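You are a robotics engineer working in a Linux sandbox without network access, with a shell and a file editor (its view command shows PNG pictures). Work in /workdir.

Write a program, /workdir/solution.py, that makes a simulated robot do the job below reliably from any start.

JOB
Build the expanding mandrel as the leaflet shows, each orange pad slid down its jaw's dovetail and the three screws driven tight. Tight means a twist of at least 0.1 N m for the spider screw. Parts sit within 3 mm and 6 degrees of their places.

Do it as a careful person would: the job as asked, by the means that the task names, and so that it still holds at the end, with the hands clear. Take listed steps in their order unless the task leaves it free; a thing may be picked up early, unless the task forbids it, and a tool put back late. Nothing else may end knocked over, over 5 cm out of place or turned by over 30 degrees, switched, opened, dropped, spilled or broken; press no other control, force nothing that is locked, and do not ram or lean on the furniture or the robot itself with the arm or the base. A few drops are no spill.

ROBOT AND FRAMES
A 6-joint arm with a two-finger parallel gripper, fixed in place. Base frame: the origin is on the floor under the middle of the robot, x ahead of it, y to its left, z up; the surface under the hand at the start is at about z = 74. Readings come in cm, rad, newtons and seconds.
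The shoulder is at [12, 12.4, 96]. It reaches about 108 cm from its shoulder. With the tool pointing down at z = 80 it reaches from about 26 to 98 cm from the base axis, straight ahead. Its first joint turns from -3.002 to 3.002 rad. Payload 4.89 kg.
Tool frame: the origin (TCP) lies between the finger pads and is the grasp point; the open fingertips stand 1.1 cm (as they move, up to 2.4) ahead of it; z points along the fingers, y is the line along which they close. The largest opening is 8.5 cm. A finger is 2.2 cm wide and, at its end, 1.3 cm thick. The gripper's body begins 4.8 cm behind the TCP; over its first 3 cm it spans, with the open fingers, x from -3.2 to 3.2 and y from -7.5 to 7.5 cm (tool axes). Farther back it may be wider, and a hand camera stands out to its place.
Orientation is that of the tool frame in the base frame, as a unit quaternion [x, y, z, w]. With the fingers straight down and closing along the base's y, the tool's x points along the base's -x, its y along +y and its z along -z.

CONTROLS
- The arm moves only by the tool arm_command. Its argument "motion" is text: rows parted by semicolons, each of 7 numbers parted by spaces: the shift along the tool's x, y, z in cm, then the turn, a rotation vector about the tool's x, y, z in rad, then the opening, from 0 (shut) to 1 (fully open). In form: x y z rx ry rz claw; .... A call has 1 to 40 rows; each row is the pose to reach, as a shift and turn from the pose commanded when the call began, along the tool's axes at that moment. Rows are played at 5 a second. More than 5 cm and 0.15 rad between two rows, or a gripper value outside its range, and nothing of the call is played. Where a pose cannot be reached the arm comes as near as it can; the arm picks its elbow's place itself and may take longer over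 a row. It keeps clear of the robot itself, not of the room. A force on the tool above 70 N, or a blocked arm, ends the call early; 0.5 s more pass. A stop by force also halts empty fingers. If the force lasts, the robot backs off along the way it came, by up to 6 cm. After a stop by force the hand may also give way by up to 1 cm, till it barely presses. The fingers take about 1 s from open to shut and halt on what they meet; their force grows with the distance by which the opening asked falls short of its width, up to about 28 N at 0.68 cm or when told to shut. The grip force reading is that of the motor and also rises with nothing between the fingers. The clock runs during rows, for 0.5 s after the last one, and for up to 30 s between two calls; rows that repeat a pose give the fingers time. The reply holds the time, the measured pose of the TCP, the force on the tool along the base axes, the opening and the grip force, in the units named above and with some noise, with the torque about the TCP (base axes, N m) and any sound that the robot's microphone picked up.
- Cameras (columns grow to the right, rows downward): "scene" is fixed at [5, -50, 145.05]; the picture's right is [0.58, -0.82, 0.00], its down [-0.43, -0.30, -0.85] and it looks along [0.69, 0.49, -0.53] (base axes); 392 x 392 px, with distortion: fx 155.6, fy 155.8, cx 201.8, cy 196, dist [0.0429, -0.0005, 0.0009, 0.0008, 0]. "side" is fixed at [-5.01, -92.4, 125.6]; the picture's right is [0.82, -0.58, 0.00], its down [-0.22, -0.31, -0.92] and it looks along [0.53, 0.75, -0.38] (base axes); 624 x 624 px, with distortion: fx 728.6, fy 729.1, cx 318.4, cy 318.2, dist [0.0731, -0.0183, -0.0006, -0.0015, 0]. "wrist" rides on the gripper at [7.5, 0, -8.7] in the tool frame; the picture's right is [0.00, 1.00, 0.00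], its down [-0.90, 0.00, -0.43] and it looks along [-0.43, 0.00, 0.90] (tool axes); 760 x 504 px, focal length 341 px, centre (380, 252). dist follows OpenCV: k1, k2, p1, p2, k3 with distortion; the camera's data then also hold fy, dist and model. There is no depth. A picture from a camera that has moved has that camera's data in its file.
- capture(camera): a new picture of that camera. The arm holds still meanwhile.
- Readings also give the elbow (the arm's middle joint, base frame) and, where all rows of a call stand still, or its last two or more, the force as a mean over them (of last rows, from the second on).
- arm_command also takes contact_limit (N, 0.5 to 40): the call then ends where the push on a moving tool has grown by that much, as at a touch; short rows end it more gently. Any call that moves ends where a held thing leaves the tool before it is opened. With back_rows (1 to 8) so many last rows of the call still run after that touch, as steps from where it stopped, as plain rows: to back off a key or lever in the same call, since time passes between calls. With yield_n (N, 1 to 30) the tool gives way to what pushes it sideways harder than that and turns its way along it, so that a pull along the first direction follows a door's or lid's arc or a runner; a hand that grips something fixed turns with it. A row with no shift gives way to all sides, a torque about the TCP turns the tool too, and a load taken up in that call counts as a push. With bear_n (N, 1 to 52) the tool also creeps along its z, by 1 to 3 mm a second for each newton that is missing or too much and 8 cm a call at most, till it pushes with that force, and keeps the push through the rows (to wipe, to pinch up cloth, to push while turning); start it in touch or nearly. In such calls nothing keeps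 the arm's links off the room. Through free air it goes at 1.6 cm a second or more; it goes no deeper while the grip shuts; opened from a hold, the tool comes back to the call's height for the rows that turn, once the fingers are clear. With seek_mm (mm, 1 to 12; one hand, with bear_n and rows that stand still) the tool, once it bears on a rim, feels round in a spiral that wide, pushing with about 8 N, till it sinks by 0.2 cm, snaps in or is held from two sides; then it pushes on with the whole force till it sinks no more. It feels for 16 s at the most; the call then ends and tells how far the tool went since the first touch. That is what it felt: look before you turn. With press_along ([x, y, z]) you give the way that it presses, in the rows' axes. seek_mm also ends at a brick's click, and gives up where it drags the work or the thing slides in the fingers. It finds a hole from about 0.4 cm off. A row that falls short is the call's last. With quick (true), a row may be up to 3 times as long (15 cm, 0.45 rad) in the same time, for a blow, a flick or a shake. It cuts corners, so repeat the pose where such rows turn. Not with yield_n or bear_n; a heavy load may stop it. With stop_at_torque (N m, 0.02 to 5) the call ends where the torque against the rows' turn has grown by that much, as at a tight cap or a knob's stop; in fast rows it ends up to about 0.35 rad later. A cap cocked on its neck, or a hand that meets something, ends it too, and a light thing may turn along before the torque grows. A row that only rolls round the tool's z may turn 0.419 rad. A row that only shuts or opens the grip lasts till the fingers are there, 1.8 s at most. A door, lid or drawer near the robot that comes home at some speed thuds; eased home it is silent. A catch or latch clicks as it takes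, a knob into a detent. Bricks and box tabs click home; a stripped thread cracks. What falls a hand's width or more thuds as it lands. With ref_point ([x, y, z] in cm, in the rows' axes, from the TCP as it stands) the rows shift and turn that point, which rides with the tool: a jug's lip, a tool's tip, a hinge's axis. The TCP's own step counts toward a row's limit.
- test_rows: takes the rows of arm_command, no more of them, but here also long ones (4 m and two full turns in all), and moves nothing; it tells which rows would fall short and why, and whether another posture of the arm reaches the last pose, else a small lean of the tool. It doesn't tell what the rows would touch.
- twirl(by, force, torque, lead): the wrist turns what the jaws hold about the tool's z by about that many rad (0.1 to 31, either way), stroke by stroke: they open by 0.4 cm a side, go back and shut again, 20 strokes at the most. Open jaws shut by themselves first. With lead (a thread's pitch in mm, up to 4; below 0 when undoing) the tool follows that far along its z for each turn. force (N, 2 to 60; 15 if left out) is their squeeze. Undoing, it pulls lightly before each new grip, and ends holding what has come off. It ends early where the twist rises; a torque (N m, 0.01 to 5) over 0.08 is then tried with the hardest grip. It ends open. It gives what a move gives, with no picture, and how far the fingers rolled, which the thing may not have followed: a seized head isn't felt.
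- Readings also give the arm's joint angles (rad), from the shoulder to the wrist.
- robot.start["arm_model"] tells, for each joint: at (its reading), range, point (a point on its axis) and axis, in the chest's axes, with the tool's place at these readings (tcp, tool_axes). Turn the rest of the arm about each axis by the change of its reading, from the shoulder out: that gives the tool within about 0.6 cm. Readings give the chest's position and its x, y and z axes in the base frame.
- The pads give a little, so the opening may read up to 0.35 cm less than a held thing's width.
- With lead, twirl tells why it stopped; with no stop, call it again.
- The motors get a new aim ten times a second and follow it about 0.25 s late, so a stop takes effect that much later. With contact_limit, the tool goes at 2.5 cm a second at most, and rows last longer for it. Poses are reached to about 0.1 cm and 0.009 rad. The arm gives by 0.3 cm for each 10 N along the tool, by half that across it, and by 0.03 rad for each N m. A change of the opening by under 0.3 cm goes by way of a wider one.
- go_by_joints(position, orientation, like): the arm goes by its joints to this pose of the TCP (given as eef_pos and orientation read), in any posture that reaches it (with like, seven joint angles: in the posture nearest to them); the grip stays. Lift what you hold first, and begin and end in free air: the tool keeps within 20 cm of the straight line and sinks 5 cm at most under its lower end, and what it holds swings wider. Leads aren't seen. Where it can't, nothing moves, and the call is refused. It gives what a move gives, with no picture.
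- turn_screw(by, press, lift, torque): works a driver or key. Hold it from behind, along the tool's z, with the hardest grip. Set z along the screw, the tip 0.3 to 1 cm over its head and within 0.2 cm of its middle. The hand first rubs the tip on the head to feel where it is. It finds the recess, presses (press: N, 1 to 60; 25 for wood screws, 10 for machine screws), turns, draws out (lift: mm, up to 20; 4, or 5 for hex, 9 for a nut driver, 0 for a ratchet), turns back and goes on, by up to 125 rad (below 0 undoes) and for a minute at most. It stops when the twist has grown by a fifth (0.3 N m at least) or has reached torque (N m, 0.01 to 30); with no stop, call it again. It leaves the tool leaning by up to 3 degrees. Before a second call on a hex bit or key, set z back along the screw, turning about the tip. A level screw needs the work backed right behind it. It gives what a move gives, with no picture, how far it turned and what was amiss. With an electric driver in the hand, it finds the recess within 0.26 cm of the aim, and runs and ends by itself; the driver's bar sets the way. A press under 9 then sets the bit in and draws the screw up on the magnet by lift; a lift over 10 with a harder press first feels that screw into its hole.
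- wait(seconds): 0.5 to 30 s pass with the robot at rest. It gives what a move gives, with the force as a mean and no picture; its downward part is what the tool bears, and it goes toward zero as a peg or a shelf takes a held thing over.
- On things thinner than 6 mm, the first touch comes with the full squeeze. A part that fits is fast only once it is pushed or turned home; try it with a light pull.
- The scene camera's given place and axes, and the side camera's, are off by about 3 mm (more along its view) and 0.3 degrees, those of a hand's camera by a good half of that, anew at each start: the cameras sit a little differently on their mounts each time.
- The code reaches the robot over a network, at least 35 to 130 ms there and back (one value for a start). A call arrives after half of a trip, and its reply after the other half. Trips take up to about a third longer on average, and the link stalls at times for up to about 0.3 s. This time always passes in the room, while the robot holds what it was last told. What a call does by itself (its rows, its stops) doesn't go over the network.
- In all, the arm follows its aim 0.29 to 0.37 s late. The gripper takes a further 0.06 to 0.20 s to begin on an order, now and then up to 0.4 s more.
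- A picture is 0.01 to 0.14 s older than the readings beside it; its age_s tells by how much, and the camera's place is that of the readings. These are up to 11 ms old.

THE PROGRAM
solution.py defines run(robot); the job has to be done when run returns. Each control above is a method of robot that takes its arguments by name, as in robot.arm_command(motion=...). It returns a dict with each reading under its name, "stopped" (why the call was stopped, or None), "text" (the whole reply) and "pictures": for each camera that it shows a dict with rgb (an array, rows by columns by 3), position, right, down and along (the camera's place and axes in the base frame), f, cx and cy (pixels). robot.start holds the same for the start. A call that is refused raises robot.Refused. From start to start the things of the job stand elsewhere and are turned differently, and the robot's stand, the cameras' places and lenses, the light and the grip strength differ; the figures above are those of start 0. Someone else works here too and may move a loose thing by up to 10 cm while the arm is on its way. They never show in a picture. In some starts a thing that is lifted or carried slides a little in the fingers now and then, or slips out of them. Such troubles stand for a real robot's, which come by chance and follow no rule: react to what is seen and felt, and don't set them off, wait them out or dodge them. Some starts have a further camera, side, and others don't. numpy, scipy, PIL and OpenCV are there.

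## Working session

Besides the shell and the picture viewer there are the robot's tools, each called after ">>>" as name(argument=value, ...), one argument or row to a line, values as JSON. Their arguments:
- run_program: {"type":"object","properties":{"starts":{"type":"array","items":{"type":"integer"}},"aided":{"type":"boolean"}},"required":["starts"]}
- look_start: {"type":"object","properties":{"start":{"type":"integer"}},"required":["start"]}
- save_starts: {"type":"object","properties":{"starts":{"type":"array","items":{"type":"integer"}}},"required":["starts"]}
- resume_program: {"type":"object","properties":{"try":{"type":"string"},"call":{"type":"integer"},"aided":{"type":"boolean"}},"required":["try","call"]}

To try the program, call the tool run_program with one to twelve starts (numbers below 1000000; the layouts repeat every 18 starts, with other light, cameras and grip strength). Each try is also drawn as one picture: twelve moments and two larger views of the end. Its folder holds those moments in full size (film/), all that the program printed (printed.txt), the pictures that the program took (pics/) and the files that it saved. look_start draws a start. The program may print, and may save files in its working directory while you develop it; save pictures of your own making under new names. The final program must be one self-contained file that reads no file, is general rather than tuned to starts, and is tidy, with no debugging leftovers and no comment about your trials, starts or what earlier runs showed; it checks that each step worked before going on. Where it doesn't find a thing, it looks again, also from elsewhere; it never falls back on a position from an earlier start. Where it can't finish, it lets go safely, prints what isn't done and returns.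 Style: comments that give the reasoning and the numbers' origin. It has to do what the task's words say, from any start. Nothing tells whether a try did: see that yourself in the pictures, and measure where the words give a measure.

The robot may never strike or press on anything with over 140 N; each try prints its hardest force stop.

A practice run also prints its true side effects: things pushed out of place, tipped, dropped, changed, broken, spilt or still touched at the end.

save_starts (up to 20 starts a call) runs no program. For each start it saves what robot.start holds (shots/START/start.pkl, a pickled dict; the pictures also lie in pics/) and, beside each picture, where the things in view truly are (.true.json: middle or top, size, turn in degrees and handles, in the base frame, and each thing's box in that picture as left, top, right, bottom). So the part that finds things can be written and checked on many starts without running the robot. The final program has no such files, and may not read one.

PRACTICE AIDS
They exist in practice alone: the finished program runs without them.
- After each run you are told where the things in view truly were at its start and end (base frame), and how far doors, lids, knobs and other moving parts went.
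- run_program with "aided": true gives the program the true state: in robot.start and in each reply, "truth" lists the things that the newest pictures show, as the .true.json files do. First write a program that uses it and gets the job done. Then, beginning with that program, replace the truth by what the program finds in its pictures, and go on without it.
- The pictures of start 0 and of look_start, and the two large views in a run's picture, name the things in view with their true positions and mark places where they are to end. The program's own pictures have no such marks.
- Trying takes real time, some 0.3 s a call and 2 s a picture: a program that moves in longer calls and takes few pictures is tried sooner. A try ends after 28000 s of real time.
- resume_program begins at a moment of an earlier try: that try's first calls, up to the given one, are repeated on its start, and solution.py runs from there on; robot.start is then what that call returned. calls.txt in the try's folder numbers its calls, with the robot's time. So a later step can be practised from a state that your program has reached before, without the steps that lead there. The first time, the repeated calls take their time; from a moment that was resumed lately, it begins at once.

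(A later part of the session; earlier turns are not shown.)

```bash
cd /workdir; cat src/30_world.py src/40_arm.py
```

```text
# ---------------------------------------------------------------------------------------------
# What is known of the bench
# ---------------------------------------------------------------------------------------------

PARTS = {'spring': 1, 'jaw': 6, 'pad': 6, 'cone': 1, 'spider': 1, 'screw': 3}  # in leaflet order

# For a patch of colour: the kinds that it may be, by the radius in cm of a circle that fits in.
SUSPECTS = (('grey', 'cone', 2.6, 7), ('grey', 'jaw', 0.8, 4), ('grey', 'strip', 1.1, 2.6),
            ('grey', 'screw', 0.25, 1), ('orange', 'pad', 0.5, 4), ('blue', 'spider', 0.9, 3),
            ('green', 'spring', 0.6, 2.5), ('yellow', 'driver', 1.2, 4))

CELLS = plane_grid(np.array([0, 0, TABLE]), 130, 261)  # a map of the bench in cells of 1 cm


def on_map(values, points):
    """The values of a map of the bench under these points."""
    return View.sample(values, points[..., :2] - CELLS[0, 0, :2] + 0.5)


def find_bench(picture):
    """The bench's warmth and middle: it is the warmest plain area of 500 cm2 within reach."""
    camera, cells = Camera(picture, camera_pose(picture)), CELLS[::3, ::3]
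    cells = cells[camera.shows(cells) & (abs(np.hypot(cells[..., 0], cells[..., 1]) - 70) < 35)]
    light, warm, green = (View.sample(image, camera.project(cells))
                          for image in log_colours(picture['rgb']))
    cells, warm = (values[(light > 3.7) & (abs(green) < 0.1)] for values in (cells, warm))
    if not len(warm):
        raise Failure('the bench is not to be seen')
    area = 9 * (abs(warm - warm[:, None]) < 0.04).sum(1)
    warmest = warm[area >= min(500, area.max())].max()
    tint = warm[np.argmax(area * (abs(warm - warmest) < 0.1))]
    return tint, np.median(cells[abs(warm - tint) < 0.05], axis=0)


def largest_patch(mask):
    count, labels, stats, _ = cv2.connectedComponentsWithStats(np.uint8(mask))
    return labels == 1 + stats[1:, cv2.CC_STAT_AREA].argmax() if count > 1 else mask


def opened(mask, size):
    """The mask without whatever is narrower than `size`."""
    return cv2.morphologyEx(np.uint8(mask), cv2.MORPH_OPEN, np.ones((size, size))) > 0


def turn_driver(views, driver, ways):
    """Of that many turns about its length, take the one that has the bar's red end right."""
    def redness(frame):
        end = apply(frame, box(-2.9, -2.2, -0.3, 0.3, 10, 10.8))
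        return sum(view.sample(view.classes['orange'], view.project(end)).sum() for view in views)

    driver.pose = max(spins(driver.pose, ways), key=redness)


class World:
    """The bench top, the fixed things on it, the parts that are fitted and those still loose."""

    def __init__(self):
        self.fixed, self.fitted, self.loose = {}, [], []
        self.bare = np.zeros(CELLS.shape[:2], bool)  # cells that were seen to be bench top
        self.inset = np.zeros(CELLS.shape[:2], np.float32)  # a cell's distance from the edge
        self.sight = np.zeros(CELLS.shape[:2])  # the best px to the cm at which a cell was seen

    def things(self, but=()):
        return [t for t in (*self.fixed.values(), *self.fitted, *self.loose) if t not in but]

    def missing(self):
        known = [thing.kind for thing in self.things()]
        return [kind for kind, count in {**PARTS, 'driver': 1}.items() if known.count(kind) < count]

    def add(self, thing):
        if thing.kind == 'driver' and not thing.rest:
            self.fixed['driver'] = thing
        else:
            self.loose.append(thing)

    def remove(self, thing):
        if thing in self.loose:
            self.loose.remove(thing)
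        else:
            del self.fixed[thing.kind]

    def doubt(self, point, radius):
        """Count the bench round a point as not yet seen."""
        self.sight[np.linalg.norm(CELLS[..., :2] - point[:2], axis=2) < radius] = 0

    def room_left(self):
        """Each cell's distance from the nearest thing."""
        free = np.ones(self.bare.shape, np.uint8)
        for thing in self.things():
            for corners in thing.shape.solids:
                cells = np.round(apply(thing.pose, corners)[:, :2] - CELLS[0, 0, :2])
                cv2.fillConvexPoly(free, cv2.convexHull(np.int32(cells)), 0)
        return cv2.distanceTransform(free, cv2.DIST_L2, 3)

    def map_bench(self, view):
        self.bare |= view.sample(view.classes['table'], view.project(CELLS)) > 0.9
        cells = np.argwhere(largest_patch(opened(self.bare, 3)))[:, ::-1]
        top = np.zeros(self.bare.shape, np.uint8)
        if len(cells):
            cv2.fillConvexPoly(top, cv2.convexHull(np.int32(cells)), 1)
        self.inset = cv2.distanceTransform(top, cv2.DIST_L2, 3)

    def evidence(self, view, colour, but=()):
        """For each pixel: 1 where it has that colour, -1 on bare bench, and -0.01 on anything else;
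        but 0 off the bench and where a known thing may account for that colour."""
        on_bench = on_map(self.inset, view.on_plane(view.pixel_grid(4), TABLE)) > 1
        on_bench = cv2.resize(np.uint8(on_bench), view.free.shape[::-1]) > 0
        # Any thing may glint grey; the leaflet and the driver have many colours.
        alike = [thing for thing in self.things(but) if colour in ('grey', thing.shape.colour)
                 or thing.kind in ('leaflet', 'driver')]
        values = np.select([view.classes[colour], view.classes['table']], [1, -1], -0.01)
        return np.float32(values * (view.free & on_bench & ~view.cover(alike, 0.25)))

    def match(self, view, kind, near, span, evidence, but=()):
        """A thing of that kind near a point and its merit, if the view bears one out."""
        thing, support = search(view, kind, near, span, evidence, self.things(but))
        if thing is None:
            return None, 0.0
        if kind == 'driver':
            turn_driver([view], thing, 4)
        share, against, masked, spill = agreement(view, thing, evidence)
        thing.sight = view.scale(thing.middle) * share * min(1.0, support + 0.3)
        merit = support + share - 2 * spill  # 1.15 or more for parts, under 1 for slivers of edges
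        sound = merit > 1.05 and min(share, support) > 0.3 and against < 0.25 * (1 - masked)
        return (thing, merit - against) if sound else (None, 0.0)

    def find_fixed(self, views, kind, least_radius):
        """The best match of a large thing in any of the views."""
        found = [(None, 0.0)]
        for view in views:
            evidence = self.evidence(view, SHAPES[kind].colour)
            found += [self.match(view, kind, middle, radius, evidence)
                      for middle, radius in self.patches(view, evidence > 0, 2)
                      if radius > least_radius]
        return max(found, key=lambda match: match[1])[0]

    @staticmethod
    def patches(view, mask, limit):
        """Middle and radius of the largest circles that fit into the mask, one after another.

        The caller may clear more of the mask between two of them.
        """
        for _ in range(limit):
            depth = cv2.distanceTransform(
                cv2.morphologyEx(np.uint8(mask), cv2.MORPH_CLOSE, np.ones((3, 3))), cv2.DIST_L2, 3)
            _, px, _, pixel = cv2.minMaxLoc(depth)
            if px < 2.5:
                return
            middle = view.on_plane(np.add(pixel, 0.5), TABLE + 1.5)
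            mask &= cv2.circle(np.ones(mask.shape, np.uint8), pixel, int(1.5 * px) + 1, 0, -1) > 0
            yield middle, px / view.scale(middle)

    def add_base(self, views):
        """Find the base's round plate; how it is turned is left for closer views."""
        plate = self.find_fixed(views, 'plate', 6)
        if plate is not None:
            self.fixed['base'] = Thing('base', plate.pose)
        return plate is not None

    def turn_base(self, views):
        """Turn the base till its posts match, and then by thirds till its dark blue lugs do."""
        base = self.fixed['base']

        def edges_met(frame):
            miss, weight, *_ = all_equations(views, base.at(frame), 3.0, ())
            return weight[abs(miss) < 2].sum()

        def lug_warmth(frame):
            lugs = [apply(end, box(-0.7, 0.7, 11, 12.3, 0.5, 0.5)) for end in spins(frame, 2)]
            return max(np.median([view.sample(view.warm, view.project(lug)).mean()
                                  for view in views if view.shows(lug).all()] or [0]) for lug in lugs)

        base.pose = min(spins(max(spins(base.pose, 150)[:50], key=edges_met), 3), key=lug_warmth)

    def add_holder(self, views):
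        """Find the block; the driver stands in it with its bit 0.5 cm over the bench."""
        holder = self.find_fixed(views, 'holder', 1.5)
        if holder is not None:
            self.fixed.update(holder=holder, driver=Thing('driver', shifted(holder.pose, 0.5 * UP)))
        return holder is not None

    def add_leaflet(self, views):
        """The leaflet covers the one large stretch that no view shows bare; a side is its foot."""
        covered = ~self.bare & (self.inset > 1) & (self.room_left() > 2)
        cells = np.float32(CELLS[largest_patch(opened(covered, 4))][:, :2])
        if len(cells) < 120:
            return False
        corners = cv2.approxPolyDP(cv2.convexHull(cells), 2.5, True)[:, 0].astype(float)
        found = [(0.0, None)]
        for a, b in zip(corners, np.roll(corners, 1, 0)):
            along, length = unit(b - a), np.linalg.norm(b - a)
            back = along[::-1] * (-1, 1)
            back *= np.sign(back @ (corners.mean(0) - a))
            # Other things may hide one end of the foot, or lengthen it; the foot faces the robot.
            for foot in (a + 21 * along, b - 21 * along) * bool(length > 20 and back @ a > 0):
                leaflet = Thing('leaflet', level(*foot, TABLE, np.arctan2(back[1], back[0])))
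                support = [fit(views, leaflet, reach, self.things()) for reach in (3.0, 1.5)][-1]
                found.append((support, leaflet))
        support, leaflet = max(found, key=lambda match: match[0])
        if support > 0.35:
            self.fixed.update(leaflet=leaflet, wall=Thing('wall', leaflet.pose))
        return support > 0.35

    def see(self, view):
        """Bring the list of loose things up to date with a picture."""
        for thing in list(self.loose):
            self._review(view, thing)
        for colour in dict.fromkeys(suspect[0] for suspect in SUSPECTS):
            self._discover(view, colour)
        self.map_bench(view)
        # A cell counts as seen if a small part on it would stand out against the bare bench.
        covered = view.sample(view.cover(self.things(), 0.4), view.project(CELLS + 1.5 * UP))
        cells = (self.inset > 0) & view.shows(CELLS) & (covered == 0)
        self.sight[cells] = np.maximum(self.sight[cells], view.scale(CELLS[cells]))

    def _review(self, view, thing):
        """Forget a thing that has gone; measure it again if this view is clearly better."""
        if not view.shows(thing.middle):
            return
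        evidence = self.evidence(view, thing.shape.colour, [thing])
        share, against, _, _ = agreement(view, thing, evidence)
        sight = view.scale(thing.middle) * share
        if against > 0.35 and view.scale(thing.middle) > 0.4 * thing.sight:
            self.loose.remove(thing)
        elif sight > 1.35 * thing.sight:
            better = self.match(view, thing.kind, thing.middle, 1.0, evidence, [thing])[0]
            if better is not None and better.sight > thing.sight:
                thing.pose, thing.sight = better.pose, better.sight

    def _discover(self, view, colour):
        evidence = self.evidence(view, colour)
        mask = evidence > 0
        for middle, radius in self.patches(view, mask, 12):
            found = [self.match(view, kind, middle, 0.5 + 0.6 * SHAPES[kind].radius, evidence)
                     for shade, kind, low, high in SUSPECTS
                     if shade == colour and low < radius < high and view.scale(middle) > 6]
            thing = max(found, key=lambda match: match[1], default=(None,))[0]
            if thing is not None and self._admit(thing):
                evidence = self.evidence(view, colour)
                mask &= evidence > 0

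    def _admit(self, thing):
        """Two things can't share a place: the larger or the better seen one is believed."""
        points = apply(thing.pose, thing.shape.skeleton)
        rivals = [other for other in self.things()
                  if other.shape.clearance(apply(inverse(other.pose), points)).min() < -0.4
                  or thing.shape.clearance(apply(inverse(thing.pose), [other.middle]))[0] < 0]
        if any(other not in self.loose
               or other.sight * other.shape.radius > thing.sight * thing.shape.radius
               for other in rivals):
            return False
        self.loose = [other for other in self.loose if other not in rivals] + [thing]
        return True


# ---------------------------------------------------------------------------------------------
# The arm
# ---------------------------------------------------------------------------------------------

# Link lengths, as robot.start['arm_model'] gives them.
UPPER_ARM, FOREARM, SIDESTEP, WRIST_LINK, TOOL_LENGTH = 42.5, 39.22, 13.33, 10.0, 24.2
TOUCH = 3.0  # a push that is well over the sensor's noise and doesn't shift a part in the fingers


class Stopped(Exception):
    """A move through free air has ended early."""


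class Arm:
    """Kinematics and moves. Rows count from the commanded pose, so that is kept as `aim`."""

    def __init__(self, robot):
        self.robot, model = robot, robot.start['arm_model']
        self.shoulder = np.add(robot.start['chest position'], model['point'][0])
        self.limits = np.delete(model['range'], 2, axis=0) + (0.06, -0.06)  # entry 2 is no joint
        self._read(robot.start)
        self.aim, self.opening = self.tool, FULLY_OPEN

    def _read(self, reply):
        self.reply, self.gap = reply, reply['finger_gap']
        self.tool = pose(reply['eef_pos'], Rotation.from_quat(reply['orientation']).as_matrix())

    def posture(self, tool):
        """The six joint angles for a pose and points along the links; None if out of reach."""
        x, z = tool[:3, 0], tool[:3, 2]
        wrist = tool[:3, 3] - TOOL_LENGTH * z - self.shoulder
        swing = np.arctan2(wrist[1], wrist[0]) - np.arcsin(min(1, SIDESTEP / np.hypot(*wrist[:2])))
        out, side = turn(swing * UP).T[:2]
        link = unit(np.cross(z, side))
        end = wrist - WRIST_LINK * link - SIDESTEP * side
        span = np.linalg.norm(end)
        # Folded tighter or swung farther it meets itself; near full stretch or a straight wrist it is unsteady.
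        if not 17 < span < UPPER_ARM + FOREARM - 0.3 or abs(z @ side) > 0.97 or abs(swing) > 2.3 \
                or min(wrist @ out, (wrist + TOOL_LENGTH * z) @ out) < 24:
            return None
        bend = np.arccos((span ** 2 - UPPER_ARM ** 2 - FOREARM ** 2) / (2 * UPPER_ARM * FOREARM))
        lean = np.arctan2(end @ out, end[2]) - np.arcsin(FOREARM * np.sin(bend) / span)
        angles = np.array([swing, lean, bend, lean + bend + np.arctan2(link[2], link @ out),
                           np.arccos(z @ side), np.arctan2(np.cross(x, link) @ z, -link @ x)])
        if ((angles < self.limits[:, 0]) | (angles > self.limits[:, 1])).any():
            return None
        elbow = UPPER_ARM * (np.sin(lean) * out + np.cos(lean) * UP)
        joints = np.array([elbow, end, end + SIDESTEP * side, wrist, wrist + 6 * z])
        share = np.linspace(0, 1, 8)[:, None, None]
        return angles, (joints[:-1] + share * np.diff(joints, axis=0)).reshape(-1, 3) + self.shoulder

    def stance(self, tool):
        """Bearing and radius about the first joint, height, yaw and pitch of a pose."""
        x, y = tool[:2, 3] - self.shoulder[:2]
        return np.array([np.arctan2(y, x), np.hypot(x, y), tool[2, 3], *tool_angles(tool)])

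    def tool_at(self, bearing, radius, height, yaw, pitch):
        x, y = self.shoulder[:2] + radius * np.array([np.cos(bearing), np.sin(bearing)])
        return pose((x, y, height), tool_axes(yaw, pitch))

    def sweep(self, start, goal, step):
        """Poses from one to the other, the way round that the last joint's range allows."""
        a, b = self.stance(start), self.stance(goal)
        rolls = [wrap(s[0] + np.pi - s[3] - np.arcsin(SIDESTEP / s[1])) for s in (a, b)]
        change = b - a
        change[3] += 2 * np.pi * np.round((change[0] - rolls[1] + rolls[0] - change[3]) / (2 * np.pi))
        length = np.linalg.norm(change[:3] * (max(a[1], b[1]), 1, 1))
        count = int(max(length / step, np.hypot(*change[3:]) * 31 / step)) + 1  # 4.3 cm: 0.14 rad
        return [self.tool_at(*(a + change * k / count)) for k in range(1, count)] + [goal]

    def _rows(self, poses):
        steps = [inverse(self.aim) @ frame for frame in poses]
        return '; '.join(' '.join(f'{value:.6f}' for value in (
            *step[:3, 3], *turn_vector(step[:3, :3]), self.opening / FULLY_OPEN)) for step in steps)

    def play(self, poses, **options):
        """One call through these poses. True if it ran to its end."""
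        start = self.aim
        self._read(self.robot.arm_command(motion=self._rows(poses), **options))
        stopped = self.reply['stopped'] or ''
        if "row's line" in stopped:  # at a touch, the aim stays on the line that it was following
            way = unit(poses[-1][:3, 3] - start[:3, 3])
            self.aim = shifted(start, way * (way @ (self.tool[:3, 3] - start[:3, 3])))
        elif stopped or 'out of reach' in self.reply['text']:
            self.aim = self.tool
        else:
            self.aim = poses[-1]
            return True
        return False

    def travel(self, corners):
        """Through free air, with a rest of 0.4 s at each corner, or the arm's lag would cut it."""
        poses = [frame for start, corner in zip([self.aim] + corners, corners)
                 for frame in self.sweep(start, corner, 4.3) + [corner] * 2][:-1]
        while poses:
            # A call has up to 40 rows, and its turns must stay short of half a turn.
            count = next((k for k, frame in enumerate(poses[:40])
                          if angle_between(self.aim, frame) > 2.8), 40)
            if not self.play(poses[:count]):
                raise Stopped(self.reply['stopped'] or 'out of reach')
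            del poses[:count]

    def slide(self, goal, step, force=None):
        """A short straight move, ended by a push of `force`. True if it got there."""
        while True:
            way = goal[:3, 3] - self.aim[:3, 3]
            count = int(np.linalg.norm(way) / step) + 1
            poses = [shifted(goal, way * (k / count - 1)) for k in range(1, min(count, 39) + 1)]
            if not self.play(poses + poses[-1:], **({'contact_limit': force} if force else {})):
                return False
            if count <= 39:
                return True

    def rise(self, height):
        return self.slide(shifted(self.aim, max(height, 0) * UP), 0.8)

    def come_down(self, goal, tolerance=0.05, point=(0, 0, 0)):
        """Straight down onto a pose from above it. False if something is touched on the way.

        Friction leaves the arm up to 0.3 cm off after a long move but under 0.1 cm after a short
        one, so the error of a point that rides with the tool is steered out in short steps.
        """
        def is_true():
            return np.linalg.norm((apply(self.tool, point) - apply(goal, point))[:2]) < tolerance

        top = self.aim[2, 3] - goal[2, 3]
        heights = [h for h in (top - 0.4, top - 0.8) if h > 0.7] + [0.4] * int(top > 0.5)
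        for index, height in enumerate(heights + [0, 0.2, 0, 0.2, 0]):
            if index and height and is_true():
                continue
            if index:
                error = turn_vector(self.tool[:3, :3] @ self.aim[:3, :3].T)
                axes = turn(0.5 * error) @ self.aim[:3, :3]
                spot = 0.3 * apply(self.aim, point) + 0.7 * apply(self.tool, point)
                self.aim = pose(spot - axes @ point, axes)
            drop = self.aim[2, 3] - goal[2, 3] - height
            if not self.slide(shifted(goal, height * UP), 0.35 if drop > 1 else 0.15, TOUCH):
                return False
            if height == 0 and is_true():
                break
        return True

    def grip(self, opening):
        """Set the fingers, and return the gap at which they come to rest."""
        self.opening = float(np.clip(opening, 0, FULLY_OPEN))
        self.play([self.aim] * 4)
        return self.gap

    def drive(self, tip, force, torque):
        """Push down along a vertical through `tip` for 7 s. True if the twist has ended it.

        The stop is armed against the rows' turn, so they creep clockwise by 1 mrad each.
        """
        down = -self.aim[2, :3]
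        rows = '; '.join(' '.join(f'{value:.6f}' for value in (0, 0, 0, *(0.001 * k * down), 0))
                         for k in range(1, 37))
        self._read(self.robot.arm_command(
            motion=rows, bear_n=force, stop_at_torque=torque, press_along=down.tolist(),
            ref_point=apply(inverse(self.tool), tip).tolist()))
        self.aim = self.tool
        return bool(self.reply['stopped'])
```

```bash
cd /workdir; cat src/50_plan.py; cat src/dev.py
```

```text
# ---------------------------------------------------------------------------------------------
# Planning paths and grasps
# ---------------------------------------------------------------------------------------------

# A way to pinch a thing, in its own frame. The fingers close along `axis` (None: any line across
# its z) on `spot`, which lies `bite` behind their tips; no tip may go lower than `floor` over
# what the thing stands on. Only an `exact` pinch leaves it known well enough to be fitted.
Pinch = namedtuple('Pinch', 'axis width spot bite floor exact')
PINCHES = {
    'spring': [Pinch(None, 2.4, (0, 0, 1.2), 0.4, 0.15, True)],
    # A jaw's exact pinch is shallow, or the gripper's outer links would land on the posts.
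    'jaw': [Pinch(EY, 2.4, (-0.15, 0, 3.55), 0.6, 0.15, True),
            Pinch(EY, 2.4, (-0.2, 0, 2.4), 0.9, 0.15, False),
            Pinch(EX, 4.1, (0, 0, 2.6), 0.5, 0.15, False),
            Pinch(UP, 4.2, (-0.2, 0, 2.1), 0.5, 0.15, False)],
    'pad': [Pinch(EY, 4.2, (-0.1, 0, 2.4), 0.8, 0.15, True),
            Pinch(EX, 2.0, (0, 0, 2.1), 0.8, 0.15, False),
            Pinch(UP, 3.4, (0.2, 0, 1.7), 0.5, 0.15, False)],
    'cone': [Pinch(None, 3.55, (0, 0, 3.2), 0.7, 2.45, True)],
    'spider': [Pinch(None, 3.5, (0, 0, 1.35), 0.6, EYE + 0.15, True)],
    'screw': [Pinch(None, 1.08, (0, 0, 1.6), 0.35, 0.08, True)],
    'driver': [Pinch(EY, 4.15, (0, 0, 18.5), 1.4, 0.5, True),  # on its black patches
               Pinch(EX, 4.45, (0, 0, 18.5), 1.4, 0.5, True)],
}

AMPLE = 0.45  # room round the hand that covers all errors of pictures, models and arm
PITCHES = np.r_[-12:-5:1.5, -4:5, 6:13:1.5] / 10

# `held` is the thing in the tool's frame once the fingers have shut.
Grasp = namedtuple('Grasp', 'cost tool opening width held')
Plan = namedtuple('Plan', 'thing grasp places')


def grasps(thing, exact, facing, lean):
    """All ways to take hold of a thing, the plainest first: pitched by `lean`, square on, wide open."""
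    found, axes, stand = [], thing.pose[:3, :3], apply(thing.pose, thing.shape.corners)[:, 2].min()
    for pinch in PINCHES[thing.kind]:
        if pinch.axis is None and abs(axes[2, 2]) > 0.9:
            lines = [(yaw, 0.0) for yaw in np.arange(24) * np.pi / 12]
        else:
            line = unit(np.cross(UP, axes[:, 2])) if pinch.axis is None else axes @ pinch.axis
            if abs(line[2]) > 0.3 or exact and not pinch.exact:
                continue
            # Fingers that close a little askew swing the thing square, which widens the choice.
            lines = list(product(np.arctan2(line[0], -line[1]) + np.array([0, np.pi]),
                                 (0.0,) if exact else np.arange(-2, 3) * 0.25))
        spot = apply(thing.pose, pinch.spot)
        for (yaw, skew), pitch in product(lines, PITCHES):
            frame, reach = tool_axes(yaw + skew, pitch), tip_depth(pinch.width) - pinch.bite
            squared = pose(spot, turn(skew * UP)) @ shifted(thing.pose, -spot)
            for aside in (0.0, -0.5, 0.5, -0.78, 0.78):
                tool = pose(spot - frame @ (aside, 0, reach), frame)
                lowest = apply(tool, (np.sign(-frame[2, 0]) * 1.1, 0, reach + pinch.bite))[2]
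                tool = shifted(tool, max(0.0, stand + pinch.floor - lowest) * UP)
                x, _, z = apply(inverse(tool), spot)
                if abs(x) < 0.85 and z < reach + pinch.bite - 0.2:  # the spot is still on the pads
                    cost = (2 * abs(abs(pitch) - lean) + 4 * abs(skew) + 2.2 * aside ** 2
                            + 0.5 * (pinch.axis is EX) + 0.05 * abs(wrap(yaw - facing)))
                    held = thing.at(inverse(tool) @ squared)
                    found += [Grasp(cost + extra, tool, pinch.width + slack + 4 * abs(skew),
                                    pinch.width, held) for slack, extra in ((1.3, 0), (0.6, 0.7))]
    return sorted(found, key=lambda grasp: grasp.cost)


def over_floor(tool, hand, floor):
    """The hand's room over a floor; the fingertips are meant to come down to it, so they get more."""
    return (apply(tool, hand.corners)[:, 2] + 0.5 * (hand.corners[:, 2] > 0.4)).min() - floor


class Room:
    """Tells how much room the hand, what it holds and the arm have among things and a floor."""

    def __init__(self, arm, things, floor=TABLE):
        self.arm, self.things, self.floor = arm, things, floor
        self.points = [apply(thing.pose, thing.shape.skeleton) for thing in things]
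        self.low = np.array([points.min(0) for points in self.points]).reshape(-1, 3)
        self.high = np.array([points.max(0) for points in self.points]).reshape(-1, 3)

    def _near(self, points, reach):
        """Pairs of a thing's number and those of the points that come within reach of its box."""
        close = ((points.min(0) < self.high + reach) & (points.max(0) > self.low - reach)).all(1)
        for k in np.flatnonzero(close):
            near = ((points < self.high[k] + reach) & (points > self.low[k] - reach)).all(1)
            yield k, points[near]

    def _depth(self, k, points):
        thing = self.things[k]
        return thing.shape.clearance(apply(inverse(thing.pose), points)).min(initial=np.inf)

    def clearance(self, tool, opening, held=None, enough=1.5):
        """The least gap, up to `enough`; below zero if something is hit or out of reach."""
        posture = self.arm.posture(tool)
        if posture is None:
            return -1.0
        links, girth = posture[1], 6.0  # the joints' housings have a radius of up to 5.5 cm
        least = min(enough, links[:, 2].min() - TABLE - girth,
                    *[self._depth(k, near) - girth for k, near in self._near(links, girth + enough)])
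        hand = hand_shape(round(min(opening, FULLY_OPEN), 1))
        least = min(least, over_floor(tool, hand, self.floor))
        for frame, shape in [(tool, hand)] + ([(tool @ held.pose, held.shape)] if held else []):
            points = apply(frame, shape.skeleton)
            if shape is not hand:
                least = min(least, points[:, 2].min() - self.floor)
            for k, near in self._near(points, enough):
                if least < 0:
                    break
                local = apply(inverse(frame), self.points[k])
                local = local[((local > shape.corners.min(0) - least)
                               & (local < shape.corners.max(0) + least)).all(1)]
                least = min(least, self._depth(k, near), shape.clearance(local).min(initial=np.inf))
        return least

    def way_down(self, tool, opening, least):
        """The hand's clearance on the last 6 cm straight down to a pose, given up under `least`."""
        room = 1.0
        for height in np.arange(0, 6.1, 1.0):
            room = min(room, self.clearance(shifted(tool, height * UP), opening, None, room))
            if room < least:
                break
        return room

    def hover(self, tool, opening, held=None):
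        """The lowest pose straight over this one that has ample room, or else the roomiest."""
        best, most = tool, -1.0
        for height in np.arange(1.5, 20, 0.75):
            above = shifted(tool, height * UP)
            room = self.clearance(above, opening, held)
            if room > most + 0.1:
                best, most = above, room
            if most > 1.3 or self.arm.posture(above) is None:
                break
        return best

    def _is_free(self, corners, opening, held, margin):
        for start, goal in zip(corners, corners[1:]):
            poses = self.arm.sweep(start, goal, 1.5)
            postures = [self.arm.posture(frame) for frame in poses]
            if any(posture is None for posture in postures) or abs(
                    np.diff([posture[0] for posture in postures], axis=0)).max(initial=0) > 0.35:
                return False
            if any(self.clearance(frame, opening, held, margin) < margin for frame in poses):
                return False
        return True

    def _raised(self, tool, height, inward, upright):
        """The pose at a travel height, drawn in toward the robot as far as the reach demands."""
        bearing, radius, z, yaw, pitch = self.arm.stance(tool)
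        for closer in np.arange(inward, 50, 2.0):
            raised = self.arm.tool_at(bearing, max(radius - closer, 38), max(z, height), yaw,
                                      0 if upright else pitch)
            if self.arm.posture(raised) is not None:
                return raised
        return tool

    def _over(self, start, goal, is_free):
        """Up, across and down, as low as may be so that a slip does little harm."""
        for inward, height in product((0, 15), np.arange(TABLE + 6, TABLE + 46, 3.0)):
            corners = [start, self._raised(start, height, 0, False)]
            if inward:
                corners += [self._raised(frame, height, inward, True) for frame in (start, goal)]
            corners += [self._raised(goal, height, 0, False), goal]
            if is_free(corners):
                return corners
        return None

    def _way_out(self, tool, is_free):
        """Out of a tight spot toward the robot, by a best-first search in small steps."""
        origin, steps = self.arm.stance(tool), np.array([0.04, 3, 3, 0.3, 0.15])
        queue, tried = [(0.0, 0, (0,) * 5, [tool])], set()
        while queue and len(tried) < 600:
            _, _, node, corners = heapq.heappop(queue)
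            if node not in tried and (tried.add(node) or is_free(corners[-2:])):
                if origin[1] + steps[1] * node[1] < 58:  # nearer than driver and leaflet
                    return corners
                for k, move in enumerate(np.vstack([np.eye(5, dtype=int), -np.eye(5, dtype=int)])):
                    new = node + move
                    heapq.heappush(queue, (new[1] + 0.3 * abs(new).sum(), 10 * len(tried) + k, tuple(new),
                                           corners + [self.arm.tool_at(*(origin + steps * new))]))
        return None

    def route(self, start, goal, opening, held=None):
        """The corners of a free path; None if there is none."""
        def is_free(path):
            return self._is_free(path, opening, held, margin)

        ends = min(self.clearance(frame, opening, held) for frame in (start, goal))
        margin = np.clip(ends - 0.2, 0.1, 1.2)
        corners = self._over(start, goal, is_free)
        if corners is None:
            margin = min(margin, 0.6)
            back = self._way_out(goal, is_free)
            out = back and self._way_out(start, is_free)
            across = out and self._over(out[-1], back[-1], is_free)
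            if not across:
                return None
            corners, rest = [start], out + across + back[::-1]
            while rest:  # cut out the corners that aren't needed
                k = next((k for k in range(min(len(rest) - 1, 8), 0, -1)
                          if is_free([corners[-1], rest[k]])), 0)
                corners, rest = corners + [rest[k]], rest[k + 1:]
        return [b for a, b in zip(corners, corners[1:]) if abs(a - b).max() > 0.02] or [goal]


def plan_move(arm, things, thing, choices, exact, least=0.03):
    """The plainest grasp with which a thing can be taken to one place out of each choice.

    A place is a pose of the thing. The first plan with 0.45 cm of room round the fingers is
    taken; failing that, the roomiest with 0.12 cm, which is what pictures and arm are good to.
    """
    others = Room(arm, [other for other in things if other is not thing])
    itself, best, most = Room(arm, [thing]), None, 0.12
    # To tip a thing over, the hand leans half of the way at either end; a screw is too flat for that.
    tips = thing.kind != 'screw' and any(abs(p[2, 2] - thing.pose[2, 2]) > 0.5 for p in choices[0][:1])
    for grasp in grasps(thing, exact, tool_angles(arm.aim)[0], 0.75 * tips):
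        if most > AMPLE or best and grasp.cost > best.grasp.cost + 1.5:
            break
        room = others.way_down(grasp.tool, grasp.opening, most)
        if room > most and itself.way_down(grasp.tool, grasp.opening, 0.1) >= 0.1:
            places = [best_place(others, grasp, places, least) for places in choices]
            if all(place is not None for place in places):
                best, most = Plan(thing, grasp, places), room + 0.05
    return best


def best_place(room, grasp, places, least):
    """Of the places with room for the hand, that with least tilt, stretch, roll and way."""
    options, roll = [], room.arm.posture(grasp.tool)[0][5]
    tools = [place @ inverse(grasp.held.pose) for place in places]
    # The places differ only by level shifts and turns, so one tells the hand's tilt and height.
    if not tools or abs(tools[0][2, 1]) > 0.02 or tools[0][2, 2] > 0.05 or over_floor(
            tools[0], hand_shape(round(release_gap(grasp), 1)), TABLE) < least:
        return None
    for place, tool in zip(places, tools):
        posture = room.arm.posture(tool)
        if posture is not None:
            bend, new_roll = posture[0][[2, 5]]
            options.append((6 * tool[2, 2] - 3 * min(bend, 0.6) + abs(new_roll - roll) / 3
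                            + distance(tool, grasp.tool) / 15 + 5 * max(abs(new_roll) - 2.7, 0), place, tool))
    options.sort(key=lambda option: option[0])
    return next((place for _, place, tool in options[:12]
                 if room.way_down(tool, release_gap(grasp), least) >= least), None)


def release_gap(grasp):
    """Enough to let go; the fingers then still pass between a jaw and the posts."""
    return grasp.width + 0.45




# ======================= DEV HOOKS (not in the final program) =======================
import pickle as _pk, time as _tm, traceback as _tb
np.set_printoptions(suppress=True, precision=2, linewidth=200)
_LOG = open('log.txt', 'w'); _S = {'n': 0, 'depth': 0, 'job': None, 'truth': None}
def _log(*a):
    j = _S['job']; print('%5.0f' % (j.arm.reply['t'] if j else 0), ' ' * _S['depth'], *a, file=_LOG, flush=True)
def _yaw(p): return np.degrees(np.arctan2(p[1, 0], p[0, 0]))
def _fmt(x):
    if isinstance(x, Thing): return '<%s %s y%.1f r%d s%.0f>' % (x.kind, x.pose[:3, 3], _yaw(x.pose), x.rest, x.sight)
    if isinstance(x, Plan): return 'Plan(%s cost%.1f open%.1f pitch%.1f)' % (x.thing.kind, x.grasp.cost, x.grasp.opening, tool_angles(x.grasp.tool)[1])
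    if isinstance(x, np.ndarray) and x.shape == (4, 4): return '%s' % x[:3, 3]
    if isinstance(x, View): return 'pic%d' % x.n
    if isinstance(x, (bool, np.bool_, str, float, int, type(None))): return '%.2f' % x if isinstance(x, float) else str(x)
    return '.'
def _wrap(cls, name, before=True):
    f = getattr(cls, name)
    def g(self, *a, **k):
        if before: _log('>', name, *map(_fmt, a))
        _S['depth'] += 1
        try: r = f(self, *a, **k)
        finally: _S['depth'] -= 1
        _log('<', name, *([] if before else map(_fmt, a)), '=', _fmt(r)); return r
    setattr(cls, name, g)
for _n in ('try_part', 'search_bench', 'plan_detour', 'set_down', 'recover', 'drive', 'stand_driver', 'find_driver'): _wrap(Job, _n)
for _n in ('examine', 'take', 'is_in_place', 'insert', 'confirm', 'press_home', 'find_recess'): _wrap(Job, _n, False)
def _state(w): return {'fixed': [(k, t.pose.copy()) for k, t in w.fixed.items()], 'fitted': [(t.kind, t.pose.copy()) for t in w.fitted],
                       'loose': [(t.kind, t.pose.copy(), t.rest, t.sight) for t in w.loose], 'bare': np.packbits(w.bare)}
def _picture(self):
    r = self.robot.capture(camera='wrist'); p = r['pictures']['wrist']; _S['n'] += 1; _S['truth'] = r.get('truth')
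    if self.tint is None: self.tint = find_bench(p)[0]; _log('tint', self.tint)
    _pk.dump({'picture': dict(p, rgb=cv2.imencode('.png', p['rgb'])[1]), 'truth': r.get('truth'), 'gap': self.arm.gap, 'tool': self.arm.tool, 'error': self.mount_error, 'tint': self.tint, 'world': _state(self.world),
              'held': self.held and (self.held.held.kind, self.held.held.pose)}, open('p%03d.pkl' % _S['n'], 'wb'))
    v = View(p, self.tint, self.free_pixels(self.arm.gap), self.mount_error); v.n = _S['n']; _log('pic', v.n, self.arm.tool[:3, 3], np.array(tool_angles(self.arm.tool))); return v
Job.picture = _picture
_play = Arm.play
_LIMIT = 2400
def _p(self, poses, **o):
    if self.reply['t'] - self.robot.start['t'] > _LIMIT: raise RuntimeError('dev time limit')
    r = _play(self, poses, **o); rep = self.reply
    extra = [l for l in rep['text'].split('\n') if 'reach' in l or 'sound' in l or 'heard' in l]
    if not r or extra: _log('stop', self.tool[:3, 3], 'goal', poses[-1][:3, 3], rep['contact_force'], 'gap', self.gap, (rep['stopped'] or '')[:(22 if "row's line" in (rep['stopped'] or '') else 150)], extra or '')
    return r
Arm.play = _p
_drive = Arm.drive
def _d(self, *a):
    r = _drive(self, *a); _log('drove', self.tool[:3, 3], self.reply['contact_force'], self.reply['ft_torque'], self.reply['stopped'], [l for l in self.reply['text'].split('\n') if 'sound' in l or 'heard' in l]); return r
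Arm.drive = _d
_see = World.see
def _s(self, view):
    old = {id(t): _fmt(t) for t in self.loose}; t0 = _tm.process_time(); _see(self, view); new = {id(t): _fmt(t) for t in self.loose}
    _log('see %.1fs' % (_tm.process_time() - t0), *['+' + s for k, s in new.items() if k not in old], *['-' + s for k, s in old.items() if k not in new])
World.see = _s
_fit = fit
def fit(view, thing, *a, **k):
    import sys
    p = thing.pose; r = _fit(view, thing, *a, **k); who = sys._getframe(1).f_code.co_name
    if who not in ('search', '<listcomp>', 'see_in_hand'): _log('fit', who, _fmt(thing), 'moved', thing.pose[:3, 3] - p[:3, 3], '%.1fdeg' % np.degrees(angle_between(p, thing.pose)), 'sup %.2f' % r)
    return r
_pm = plan_move
def plan_move(arm, things, thing, *a):
    t0 = _tm.process_time(); r = _pm(arm, things, thing, *a); _log('plan', _fmt(thing), _fmt(r), '%.1fs' % (_tm.process_time() - t0)); return r
_ff = Job.find_fixtures
def _f(self):
    _ff(self); _log('fixtures', self.mount_error * (1, 1, 1, 1e3, 1e3, 1e3), *map(_fmt, self.world.fixed.values()))
Job.find_fixtures = _f
_route = Room.route
def _r(self, *a):
    t0 = _tm.process_time(); r = _route(self, *a); dt = _tm.process_time() - t0
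    if r is None or dt > 1.5: _log('route', a[0][:3, 3], a[1][:3, 3], r and len(r), '%.1fs' % dt)
    return r
Room.route = _r
_init = Job.__init__
def _i(self, robot): _init(self, robot); _S['job'] = self
Job.__init__ = _i
_run = run
def run(robot):
    try: _run(robot)
    except Exception: _log(_tb.format_exc()); print(_tb.format_exc()[-600:])
    j = _S['job']; _log('end cpu %.0f' % _tm.process_time(), j.mount_error * (1, 1, 1, 1e3, 1e3, 1e3), *map(_fmt, j.world.things())); _LOG.close()
```

```bash
cd /workdir; sed -n 1,330p src/60_job.py
```

```text
# ---------------------------------------------------------------------------------------------
# The job
# ---------------------------------------------------------------------------------------------

SPRING_DROP = 0.8  # the spring is let go this high, or the gripper's palm would meet the spindle
# For each kind: how far over its seat it first meets anything, and how far over its seat it may
# be let go. Spring and cone slide down the spindle by themselves once they are well onto it.
SEATING = {'spring': (SPINDLE - PLATE - SPRING_DROP, 3.0), 'jaw': (RIM - PLATE, 0.25),
           'pad': (3.4, 1.7), 'cone': (6.3, 3.0), 'spider': (SPINDLE - POST, 0.3),
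           'screw': (0.8, 0.5), 'driver': (HOLDER - 0.5, 1.5)}
# Shifts in a part's own x and y by which it feels for an opening; the fits have 0.1 cm of play.
NUDGES = np.array([(0, 0), (0.12, 0), (-0.12, 0), (0, 0.1), (0, -0.1),
                   (0.24, 0), (-0.24, 0), (0, 0.2), (0, -0.2)])
# Where the bit feels for a screw's recess, which takes it from within 0.18 cm.
PROBES = np.vstack([np.zeros(3), circle(0.15, 0, sides=4), np.zeros(3), circle(0.3, 0, sides=6)])
PUSH = 8.0  # overcomes the friction of a sliding fit; from 10 N on a part tips in the fingers
PAD_OFFSET = 2.55  # from a jaw's middle to its pad's, with the groove clear of the rail's top
SCREW_SET, BIT_HOME = POST - 0.18, POST + EYE + 0.02  # a started screw's tip; the bit in a tight one
HEAD_TOP = 0.9  # how far over BIT_HOME the bit is when it rests on top of a started screw
TALLEST_PART = 4.3


class Job:
    def __init__(self, robot):
        self.robot, self.arm, self.world = robot, Arm(robot), World()
        self.lens = robot.start['pictures']['wrist']
        self.mount = inverse(self.arm.tool) @ camera_pose(self.lens)
        self.mount_error, self.tint = np.zeros(6), None
        self.held = None  # the Grasp of what is in the hand
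        self.driver_home = None  # the driver's pose in its block
        self.slack = [0, 1, 2]  # the posts whose screws are yet to be driven

    # ---- Moving and looking -----------------------------------------------------------------

    def airspace(self):
        """Paths stay over the height of a part, as one may have been moved out of sight."""
        return Room(self.arm, self.world.things(), TABLE + TALLEST_PART)

    def hand(self):
        """The hand's opening, and what it holds."""
        return (self.arm.gap, self.held.held) if self.held else (self.arm.opening, None)

    def go(self, goal):
        """Travel to a pose. False, with no move, if there is no free path."""
        corners = self.airspace().route(self.arm.aim, goal, *self.hand())
        if corners is not None:
            self.arm.travel(corners)
        return corners is not None

    def hover(self, tool):
        return self.airspace().hover(tool, *self.hand())

    def withdraw(self):
        """Straight up, till the hand is clear of everything."""
        if self.airspace().clearance(self.arm.aim, *self.hand()) < 1:
            if not self.arm.rise(self.hover(self.arm.aim)[2, 3] - self.arm.aim[2, 3]):
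                raise Stopped(self.arm.reply['stopped'] or 'out of reach')

    def free_pixels(self, gap):
        hand = Thing('hand', pose(), shape=hand_shape(round(min(gap, FULLY_OPEN), 1)))
        return Camera(self.lens, self.mount).unhidden(hand)

    def picture(self):
        picture = self.robot.capture(camera='wrist')['pictures']['wrist']
        if self.tint is None:
            self.tint = find_bench(picture)[0]
        return View(picture, self.tint, self.free_pixels(self.arm.gap), self.mount_error)

    def look(self, points, reach, shun, but=()):
        """A picture of the points from about `reach` cm, and from another side than those shunned.

        The side that it takes is added to `shun`.
        """
        self.withdraw()
        room, things, free = self.airspace(), self.world.things(but), self.free_pixels(self.arm.gap)
        facing, options = tool_angles(self.arm.aim)[0], []
        for veer, pitch, farther in product(np.arange(-5, 7) * np.pi / 6, (0, 0.35, 0.7), (1, 1.3, 1.7)):
            camera = pose(axes=tool_axes(facing + veer, pitch)) @ self.mount
            ray = camera[:3, :3] @ unit(np.array([0, -0.12, 1]))  # a little over the fingers
            camera[:3, 3] = points.mean(0) - farther * reach * ray
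            tool = camera @ inverse(self.mount)
            if self.arm.posture(tool) is not None:
                seen = Camera(self.lens, camera, free).shows(points)
                seen[seen] = ~hidden(things, camera[:3, 3], points[seen])
                # A thing stands out best against the bare bench.
                backed = hidden(things, camera[:3, 3], 1.3 * points[seen] - 0.3 * camera[:3, 3])
                cost = (0.15 * abs(veer) + pitch + 1.5 * farther
                        - (4 * seen.sum() - 0.7 * backed.sum()) / len(points))
                cost += 2 * sum(abs(wrap(facing + veer - yaw)) < 1.3 for yaw in shun)
                options.append((cost, tool))
        for _, tool in sorted(options, key=lambda option: option[0]):
            if min(room.clearance(tool, gap) for gap in (0, 4, FULLY_OPEN)) > 1.2 and self.go(tool):
                shun.append(tool_angles(tool)[0])
                return self.picture()
        return None

    def look_at(self, thing, shun, farther=1.0):
        points = apply(thing.pose, thing.shape.skeleton)
        upper = points[points[:, 2] > thing.middle[2] - 0.5]
        reach = farther * max(21, 2.8 * thing.shape.radius)  # 21 cm: 16 px to the cm
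        return self.look(upper[::len(upper) // 60 + 1], reach, shun, [thing])

    # ---- Finding things ---------------------------------------------------------------------

    def scan(self, veer, bearing):
        """Pictures from high over the bench at a bearing, out to its left end and back to its right.

        The camera looks ahead, so the arm goes only where it has seen the bench go on.
        """
        arm, world, views = self.arm, self.world, []
        height, radii = TABLE + 44, np.arange(30, 121, 5.0)  # well over the driver and the leaflet
        arm.rise(height - arm.aim[2, 3])
        for side in (1, -1):
            for bearing in bearing + side * 0.45 * np.arange(7):
                line = np.array([arm.tool_at(bearing, r, TABLE, 0, 0)[:3, 3] for r in radii])
                bench = radii[on_map(world.inset, line) > 0]
                radius = np.clip(np.median(np.r_[bench, 66]), 48, 74)
                tool = arm.tool_at(bearing, radius, height, bearing - side * veer, -0.1)
                if views and (len(bench) < 5 or bench.min() > 80 or arm.posture(tool) is None):
                    bearing -= side * 0.45
                    break
                arm.travel([tool])
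                views.append(self.picture())
                world.map_bench(views[-1])
        return views

    def find_fixtures(self):
        """Find base, driver and leaflet, and calibrate the camera on the base."""
        world, views = self.world, []
        bearing = self.arm.stance(pose(find_bench(self.robot.start['pictures']['scene'])[1]))[0]
        finders = {'base': world.add_base, 'driver': world.add_holder, 'leaflet': world.add_leaflet}
        for veer in (1.7, 2.5, 1.0):
            views += self.scan(veer, bearing)
            if all(name in world.fixed or find(views) for name, find in finders.items()):
                break
        else:
            raise Failure(f'the {next(n for n in finders if n not in world.fixed)} is not to be seen')
        # From opposite sides an error of the mount shifts the base opposite ways.
        base, shun = world.fixed['base'], []
        close = [self.look_at(base, shun, farther) for farther in (1.0, 0.75, 1.0, 0.75)]
        close = [view for view in close if view is not None]
        plate, others = Thing('plate', base.pose), [world.fixed['driver']]
        error = calibrate(close + views, plate, others, self.mount_error)
        base.pose = plate.pose
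        world.turn_base(close)
        self.mount_error = calibrate(close + views, base, others, error)
        for view in close + self.measure_holder():
            world.see(view)

    def measure_holder(self):
        """Close pictures of the driver's block from two sides; the bit stands in its middle."""
        holder, driver, shun = self.world.fixed['holder'], self.world.fixed['driver'], []
        views = [view for view in (self.look_at(holder, shun, 1.2) for _ in range(2)) if view]
        others = self.world.things([holder])
        if not views or [fit(views, holder, reach, others) for reach in (2.0, 0.8)][-1] < 0.4:
            raise Failure("the driver's block can't be made out")
        driver.pose = shifted(holder.pose, 0.5 * UP)
        turn_driver(views, driver, 2)
        self.driver_home = driver.pose
        return views

    def search_bench(self, kinds, focus):
        """Look at the stretches not yet seen well, nearest the focus first, till none is missing."""
        world = self.world
        self.withdraw()
        self.arm.opening = FULLY_OPEN  # open fingers hide least
        within = np.linalg.norm(CELLS[..., :2] - self.arm.shoulder[:2], axis=2) < 108
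        nearness = np.exp(-np.linalg.norm(CELLS[..., :2] - focus[:2], axis=2) / 25)
        for sight, width in ((7.5, 2), (11, 1)):  # px to the cm, and the narrowest strip that counts
            shun = []
            for _ in range(30):
                if not set(kinds) & set(world.missing()):
                    return
                unseen = within & (world.inset > 1) & (world.sight < sight) & (world.room_left() > 0.8)
                worth = cv2.GaussianBlur(np.float32(opened(unseen, width)), (0, 0), 7) * nearness * unseen
                if worth.max() < 1e-3:
                    break
                away = np.linalg.norm(CELLS - CELLS.reshape(-1, 3)[worth.argmax()], axis=2)
                points = CELLS[unseen & (away < 140 / sight)] + UP
                view = self.look(points[::len(points) // 150 + 1], 0.72 * self.lens['f'] / sight, shun)
                if view is not None:
                    world.see(view)
                if view is None or len(shun) > 1 or world.sight[away == 0] >= sight:
                    world.sight[away < 3], shun = np.maximum(world.sight[away < 3], sight), []

    def examine(self, thing):
        """Measure a loose thing from close by. False if it isn't there."""
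        shun = []
        for farther in (1.0, 1.2, 1.0, 1.2):
            view, before, thing.sight = self.look_at(thing, shun, farther), thing.middle, 0.0
            if view is not None:
                self.world.see(view)
            # A part that is half hidden can seem to lie; that is believed if two sides agree.
            agreed = len(shun) > 1 and np.linalg.norm(thing.middle - before) < 0.5
            if thing not in self.world.loose or thing.sight > 0 and (agreed or not thing.rest):
                break
        else:
            self.world.loose.remove(thing)
        if thing not in self.world.loose:
            self.world.doubt(thing.middle, 15)  # a thing may be moved by 10 cm
        return thing in self.world.loose

    def choose(self, kind):
        """The next loose part of a kind, after a search if none is known.

        Those nearest the base go first, since the growing mandrel leaves them ever less room.
        """
        world, focus, base = self.world, self.arm.aim[:3, 3], self.world.fixed['base']
        for _ in range(2):
            if not any(thing.kind == kind for thing in world.loose):
                self.search_bench([kind], focus)
            known = [thing for thing in world.loose if thing.kind == kind]
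            if known:
                return min(known, key=lambda t: (t.tries, distance(t.pose, base.pose)))
            world.doubt(focus, 200)
        raise Failure(f'a {kind} is not to be found')

    # ---- Taking and putting -----------------------------------------------------------------

    def is_in_place(self, thing):
        """A last look from over the thing: someone may have moved it meanwhile."""
        view, now = self.picture(), thing.at(thing.pose)
        evidence = self.world.evidence(view, thing.shape.colour, [thing])
        support = fit([view], now, 0.5, self.world.things([thing]))
        spot = PINCHES[thing.kind][0].spot
        return agreement(view, thing, evidence)[1] < 0.35 and (
            support < 0.5 or np.linalg.norm(apply(now.pose, spot) - apply(thing.pose, spot)) < 0.25)

    def take(self, plan):
        """Grip a thing. False, with the hand empty and clear, if that fails."""
        arm, grasp = self.arm, plan.grasp
        arm.opening = grasp.opening
        if not self.go(self.hover(grasp.tool)) or (
                plan.thing in self.world.loose and not self.is_in_place(plan.thing)):
            return False
        arm.come_down(grasp.tool, 0.1)
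        # The fingers centre the thing between them; along them it stays where it was.
        short = (inverse(arm.tool) @ grasp.tool)[:3, 3] * (1, 0, 1)
        if np.linalg.norm(short) > 0.3 or abs(arm.grip(0) - grasp.width) > 0.35:
            arm.grip(grasp.opening)
            self.withdraw()
            return False
        self.held = grasp._replace(width=arm.gap, held=grasp.held.at(shifted(grasp.held.pose, short)))
        self.world.remove(plan.thing)
        return True

    def check_grip(self):
        if self.arm.gap < self.held.width - 0.4:
            raise Stopped('the fingers are empty')

    def carry(self, place):
        """Bring what is held over a place, and return the tool's pose for that place."""
        goal = place @ inverse(self.held.held.pose)
        self.withdraw()
        arrived = self.go(self.hover(goal))
        self.check_grip()
        return goal if arrived else None

    def release(self, place):
        """Let go of what is held, now at that place, and lift the hand clear of it."""
        thing = self.held.held.at(place)
        self.arm.rise(0.05)  # takes the push off
        self.arm.grip(release_gap(self.held))
        self.held = None
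        self.world.add(thing)
        self.withdraw()
        return thing

    def insert(self, place):
        """Lower what is held into its place by feel. How far over its seat it ends, or None."""
        arm, held = self.arm, self.held.held
        entry, slack = SEATING[held.kind]
        goal = self.carry(place)
        if goal is None:
            return None
        arm.come_down(shifted(goal, (entry + 0.3) * UP), point=held.pose[:3, 3])
        for count, nudge in enumerate(NUDGES * (2.5 if held.kind == 'driver' else 1)):  # its tip is 18 cm from the grip
            aim = shifted(goal, place[:3, :2] @ nudge)
            if any(nudge):
                arm.rise(goal[2, 3] + entry + 0.15 - arm.aim[2, 3])
                arm.slide(shifted(aim, (arm.aim[2, 3] - aim[2, 3]) * UP), 0.15, TOUCH)
            # A long fit is only pushed on once a light touch has found its mouth.
            if entry < 1:
                arm.slide(shifted(aim, -0.4 * UP), 0.1, TOUCH)
            elif arm.slide(shifted(aim, (entry - 0.45) * UP), 0.1, TOUCH):
                arm.slide(shifted(aim, -0.4 * UP), 0.15, PUSH)
            self.check_grip()
            # A jaw that stays short under the rim's top, nudged every way, has slid in the fingers.
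            if arm.tool[2, 3] - goal[2, 3] < (0.54 if held.kind == 'jaw' and count > 3 else slack):
                return arm.tool[2, 3] - goal[2, 3]
        return None

    def press_home(self, pad):
        """Push a pad down with the shut fingertips. True if its top is then where it should be."""
        arm = self.arm
        top = apply(pad.pose, (0.3, 0, 3.4 + tip_depth(0)))
        goal = pose(top, tool_axes(tool_angles(arm.aim)[0]))
        arm.opening = 0.0
        if not self.go(self.hover(shifted(goal, 1.5 * UP))):
            return False
        arm.grip(0)
        arm.slide(shifted(goal, -0.4 * UP), 0.15, PUSH)
        return abs(arm.tool[2, 3] - goal[2, 3]) < 0.25

    @staticmethod
    def ways_to_lie(thing):
        """How to put a thing down, best first: upright, or half of the way there, or as it is."""
        if thing.kind == 'driver':
            return [1]  # it can't stand on its bit
        return dict.fromkeys([0, 3, 4, 1, 2, thing.rest] if thing.pose[2, 2] < -0.7 else [0, thing.rest])

    def spots(self, kind, rest, near):
        """Poses, in one way of lying, at a few free spots that the arm reaches with ease."""
        world, shape = self.world, SHAPES[kind]
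        radius = np.linalg.norm(CELLS[..., :2] - self.arm.shoulder[:2], axis=2)
        room = np.minimum(world.room_left(), world.inset) * world.bare
        cost = np.linalg.norm(CELLS - near, axis=2) + 10 * np.maximum(shape.radius + 6 - room, 0)
        cost[(room < 3) | (radius < 50) | (radius > 80)] = np.inf
        # To stand a lying thing up, the hand leans toward its top: it needs room and reach there.
        points, places = np.vstack([shape.skeleton, 8 * UP, 16 * UP]), []
        while len(places) < 36 and np.isfinite(cost.min()):
            spot = CELLS.reshape(-1, 3)[cost.argmin()]
            cost[np.linalg.norm(CELLS - spot, axis=2) < 10] = np.inf
            for place in (frame @ shape.rests[rest] for frame in spins(pose(spot), 12)):
                under = apply(place, points)
                if on_map(room, under).min() > 2 and on_map(radius, under)[-1] < 82:
                    places.append(place)
        return places

    def set_down(self, place=None):
```

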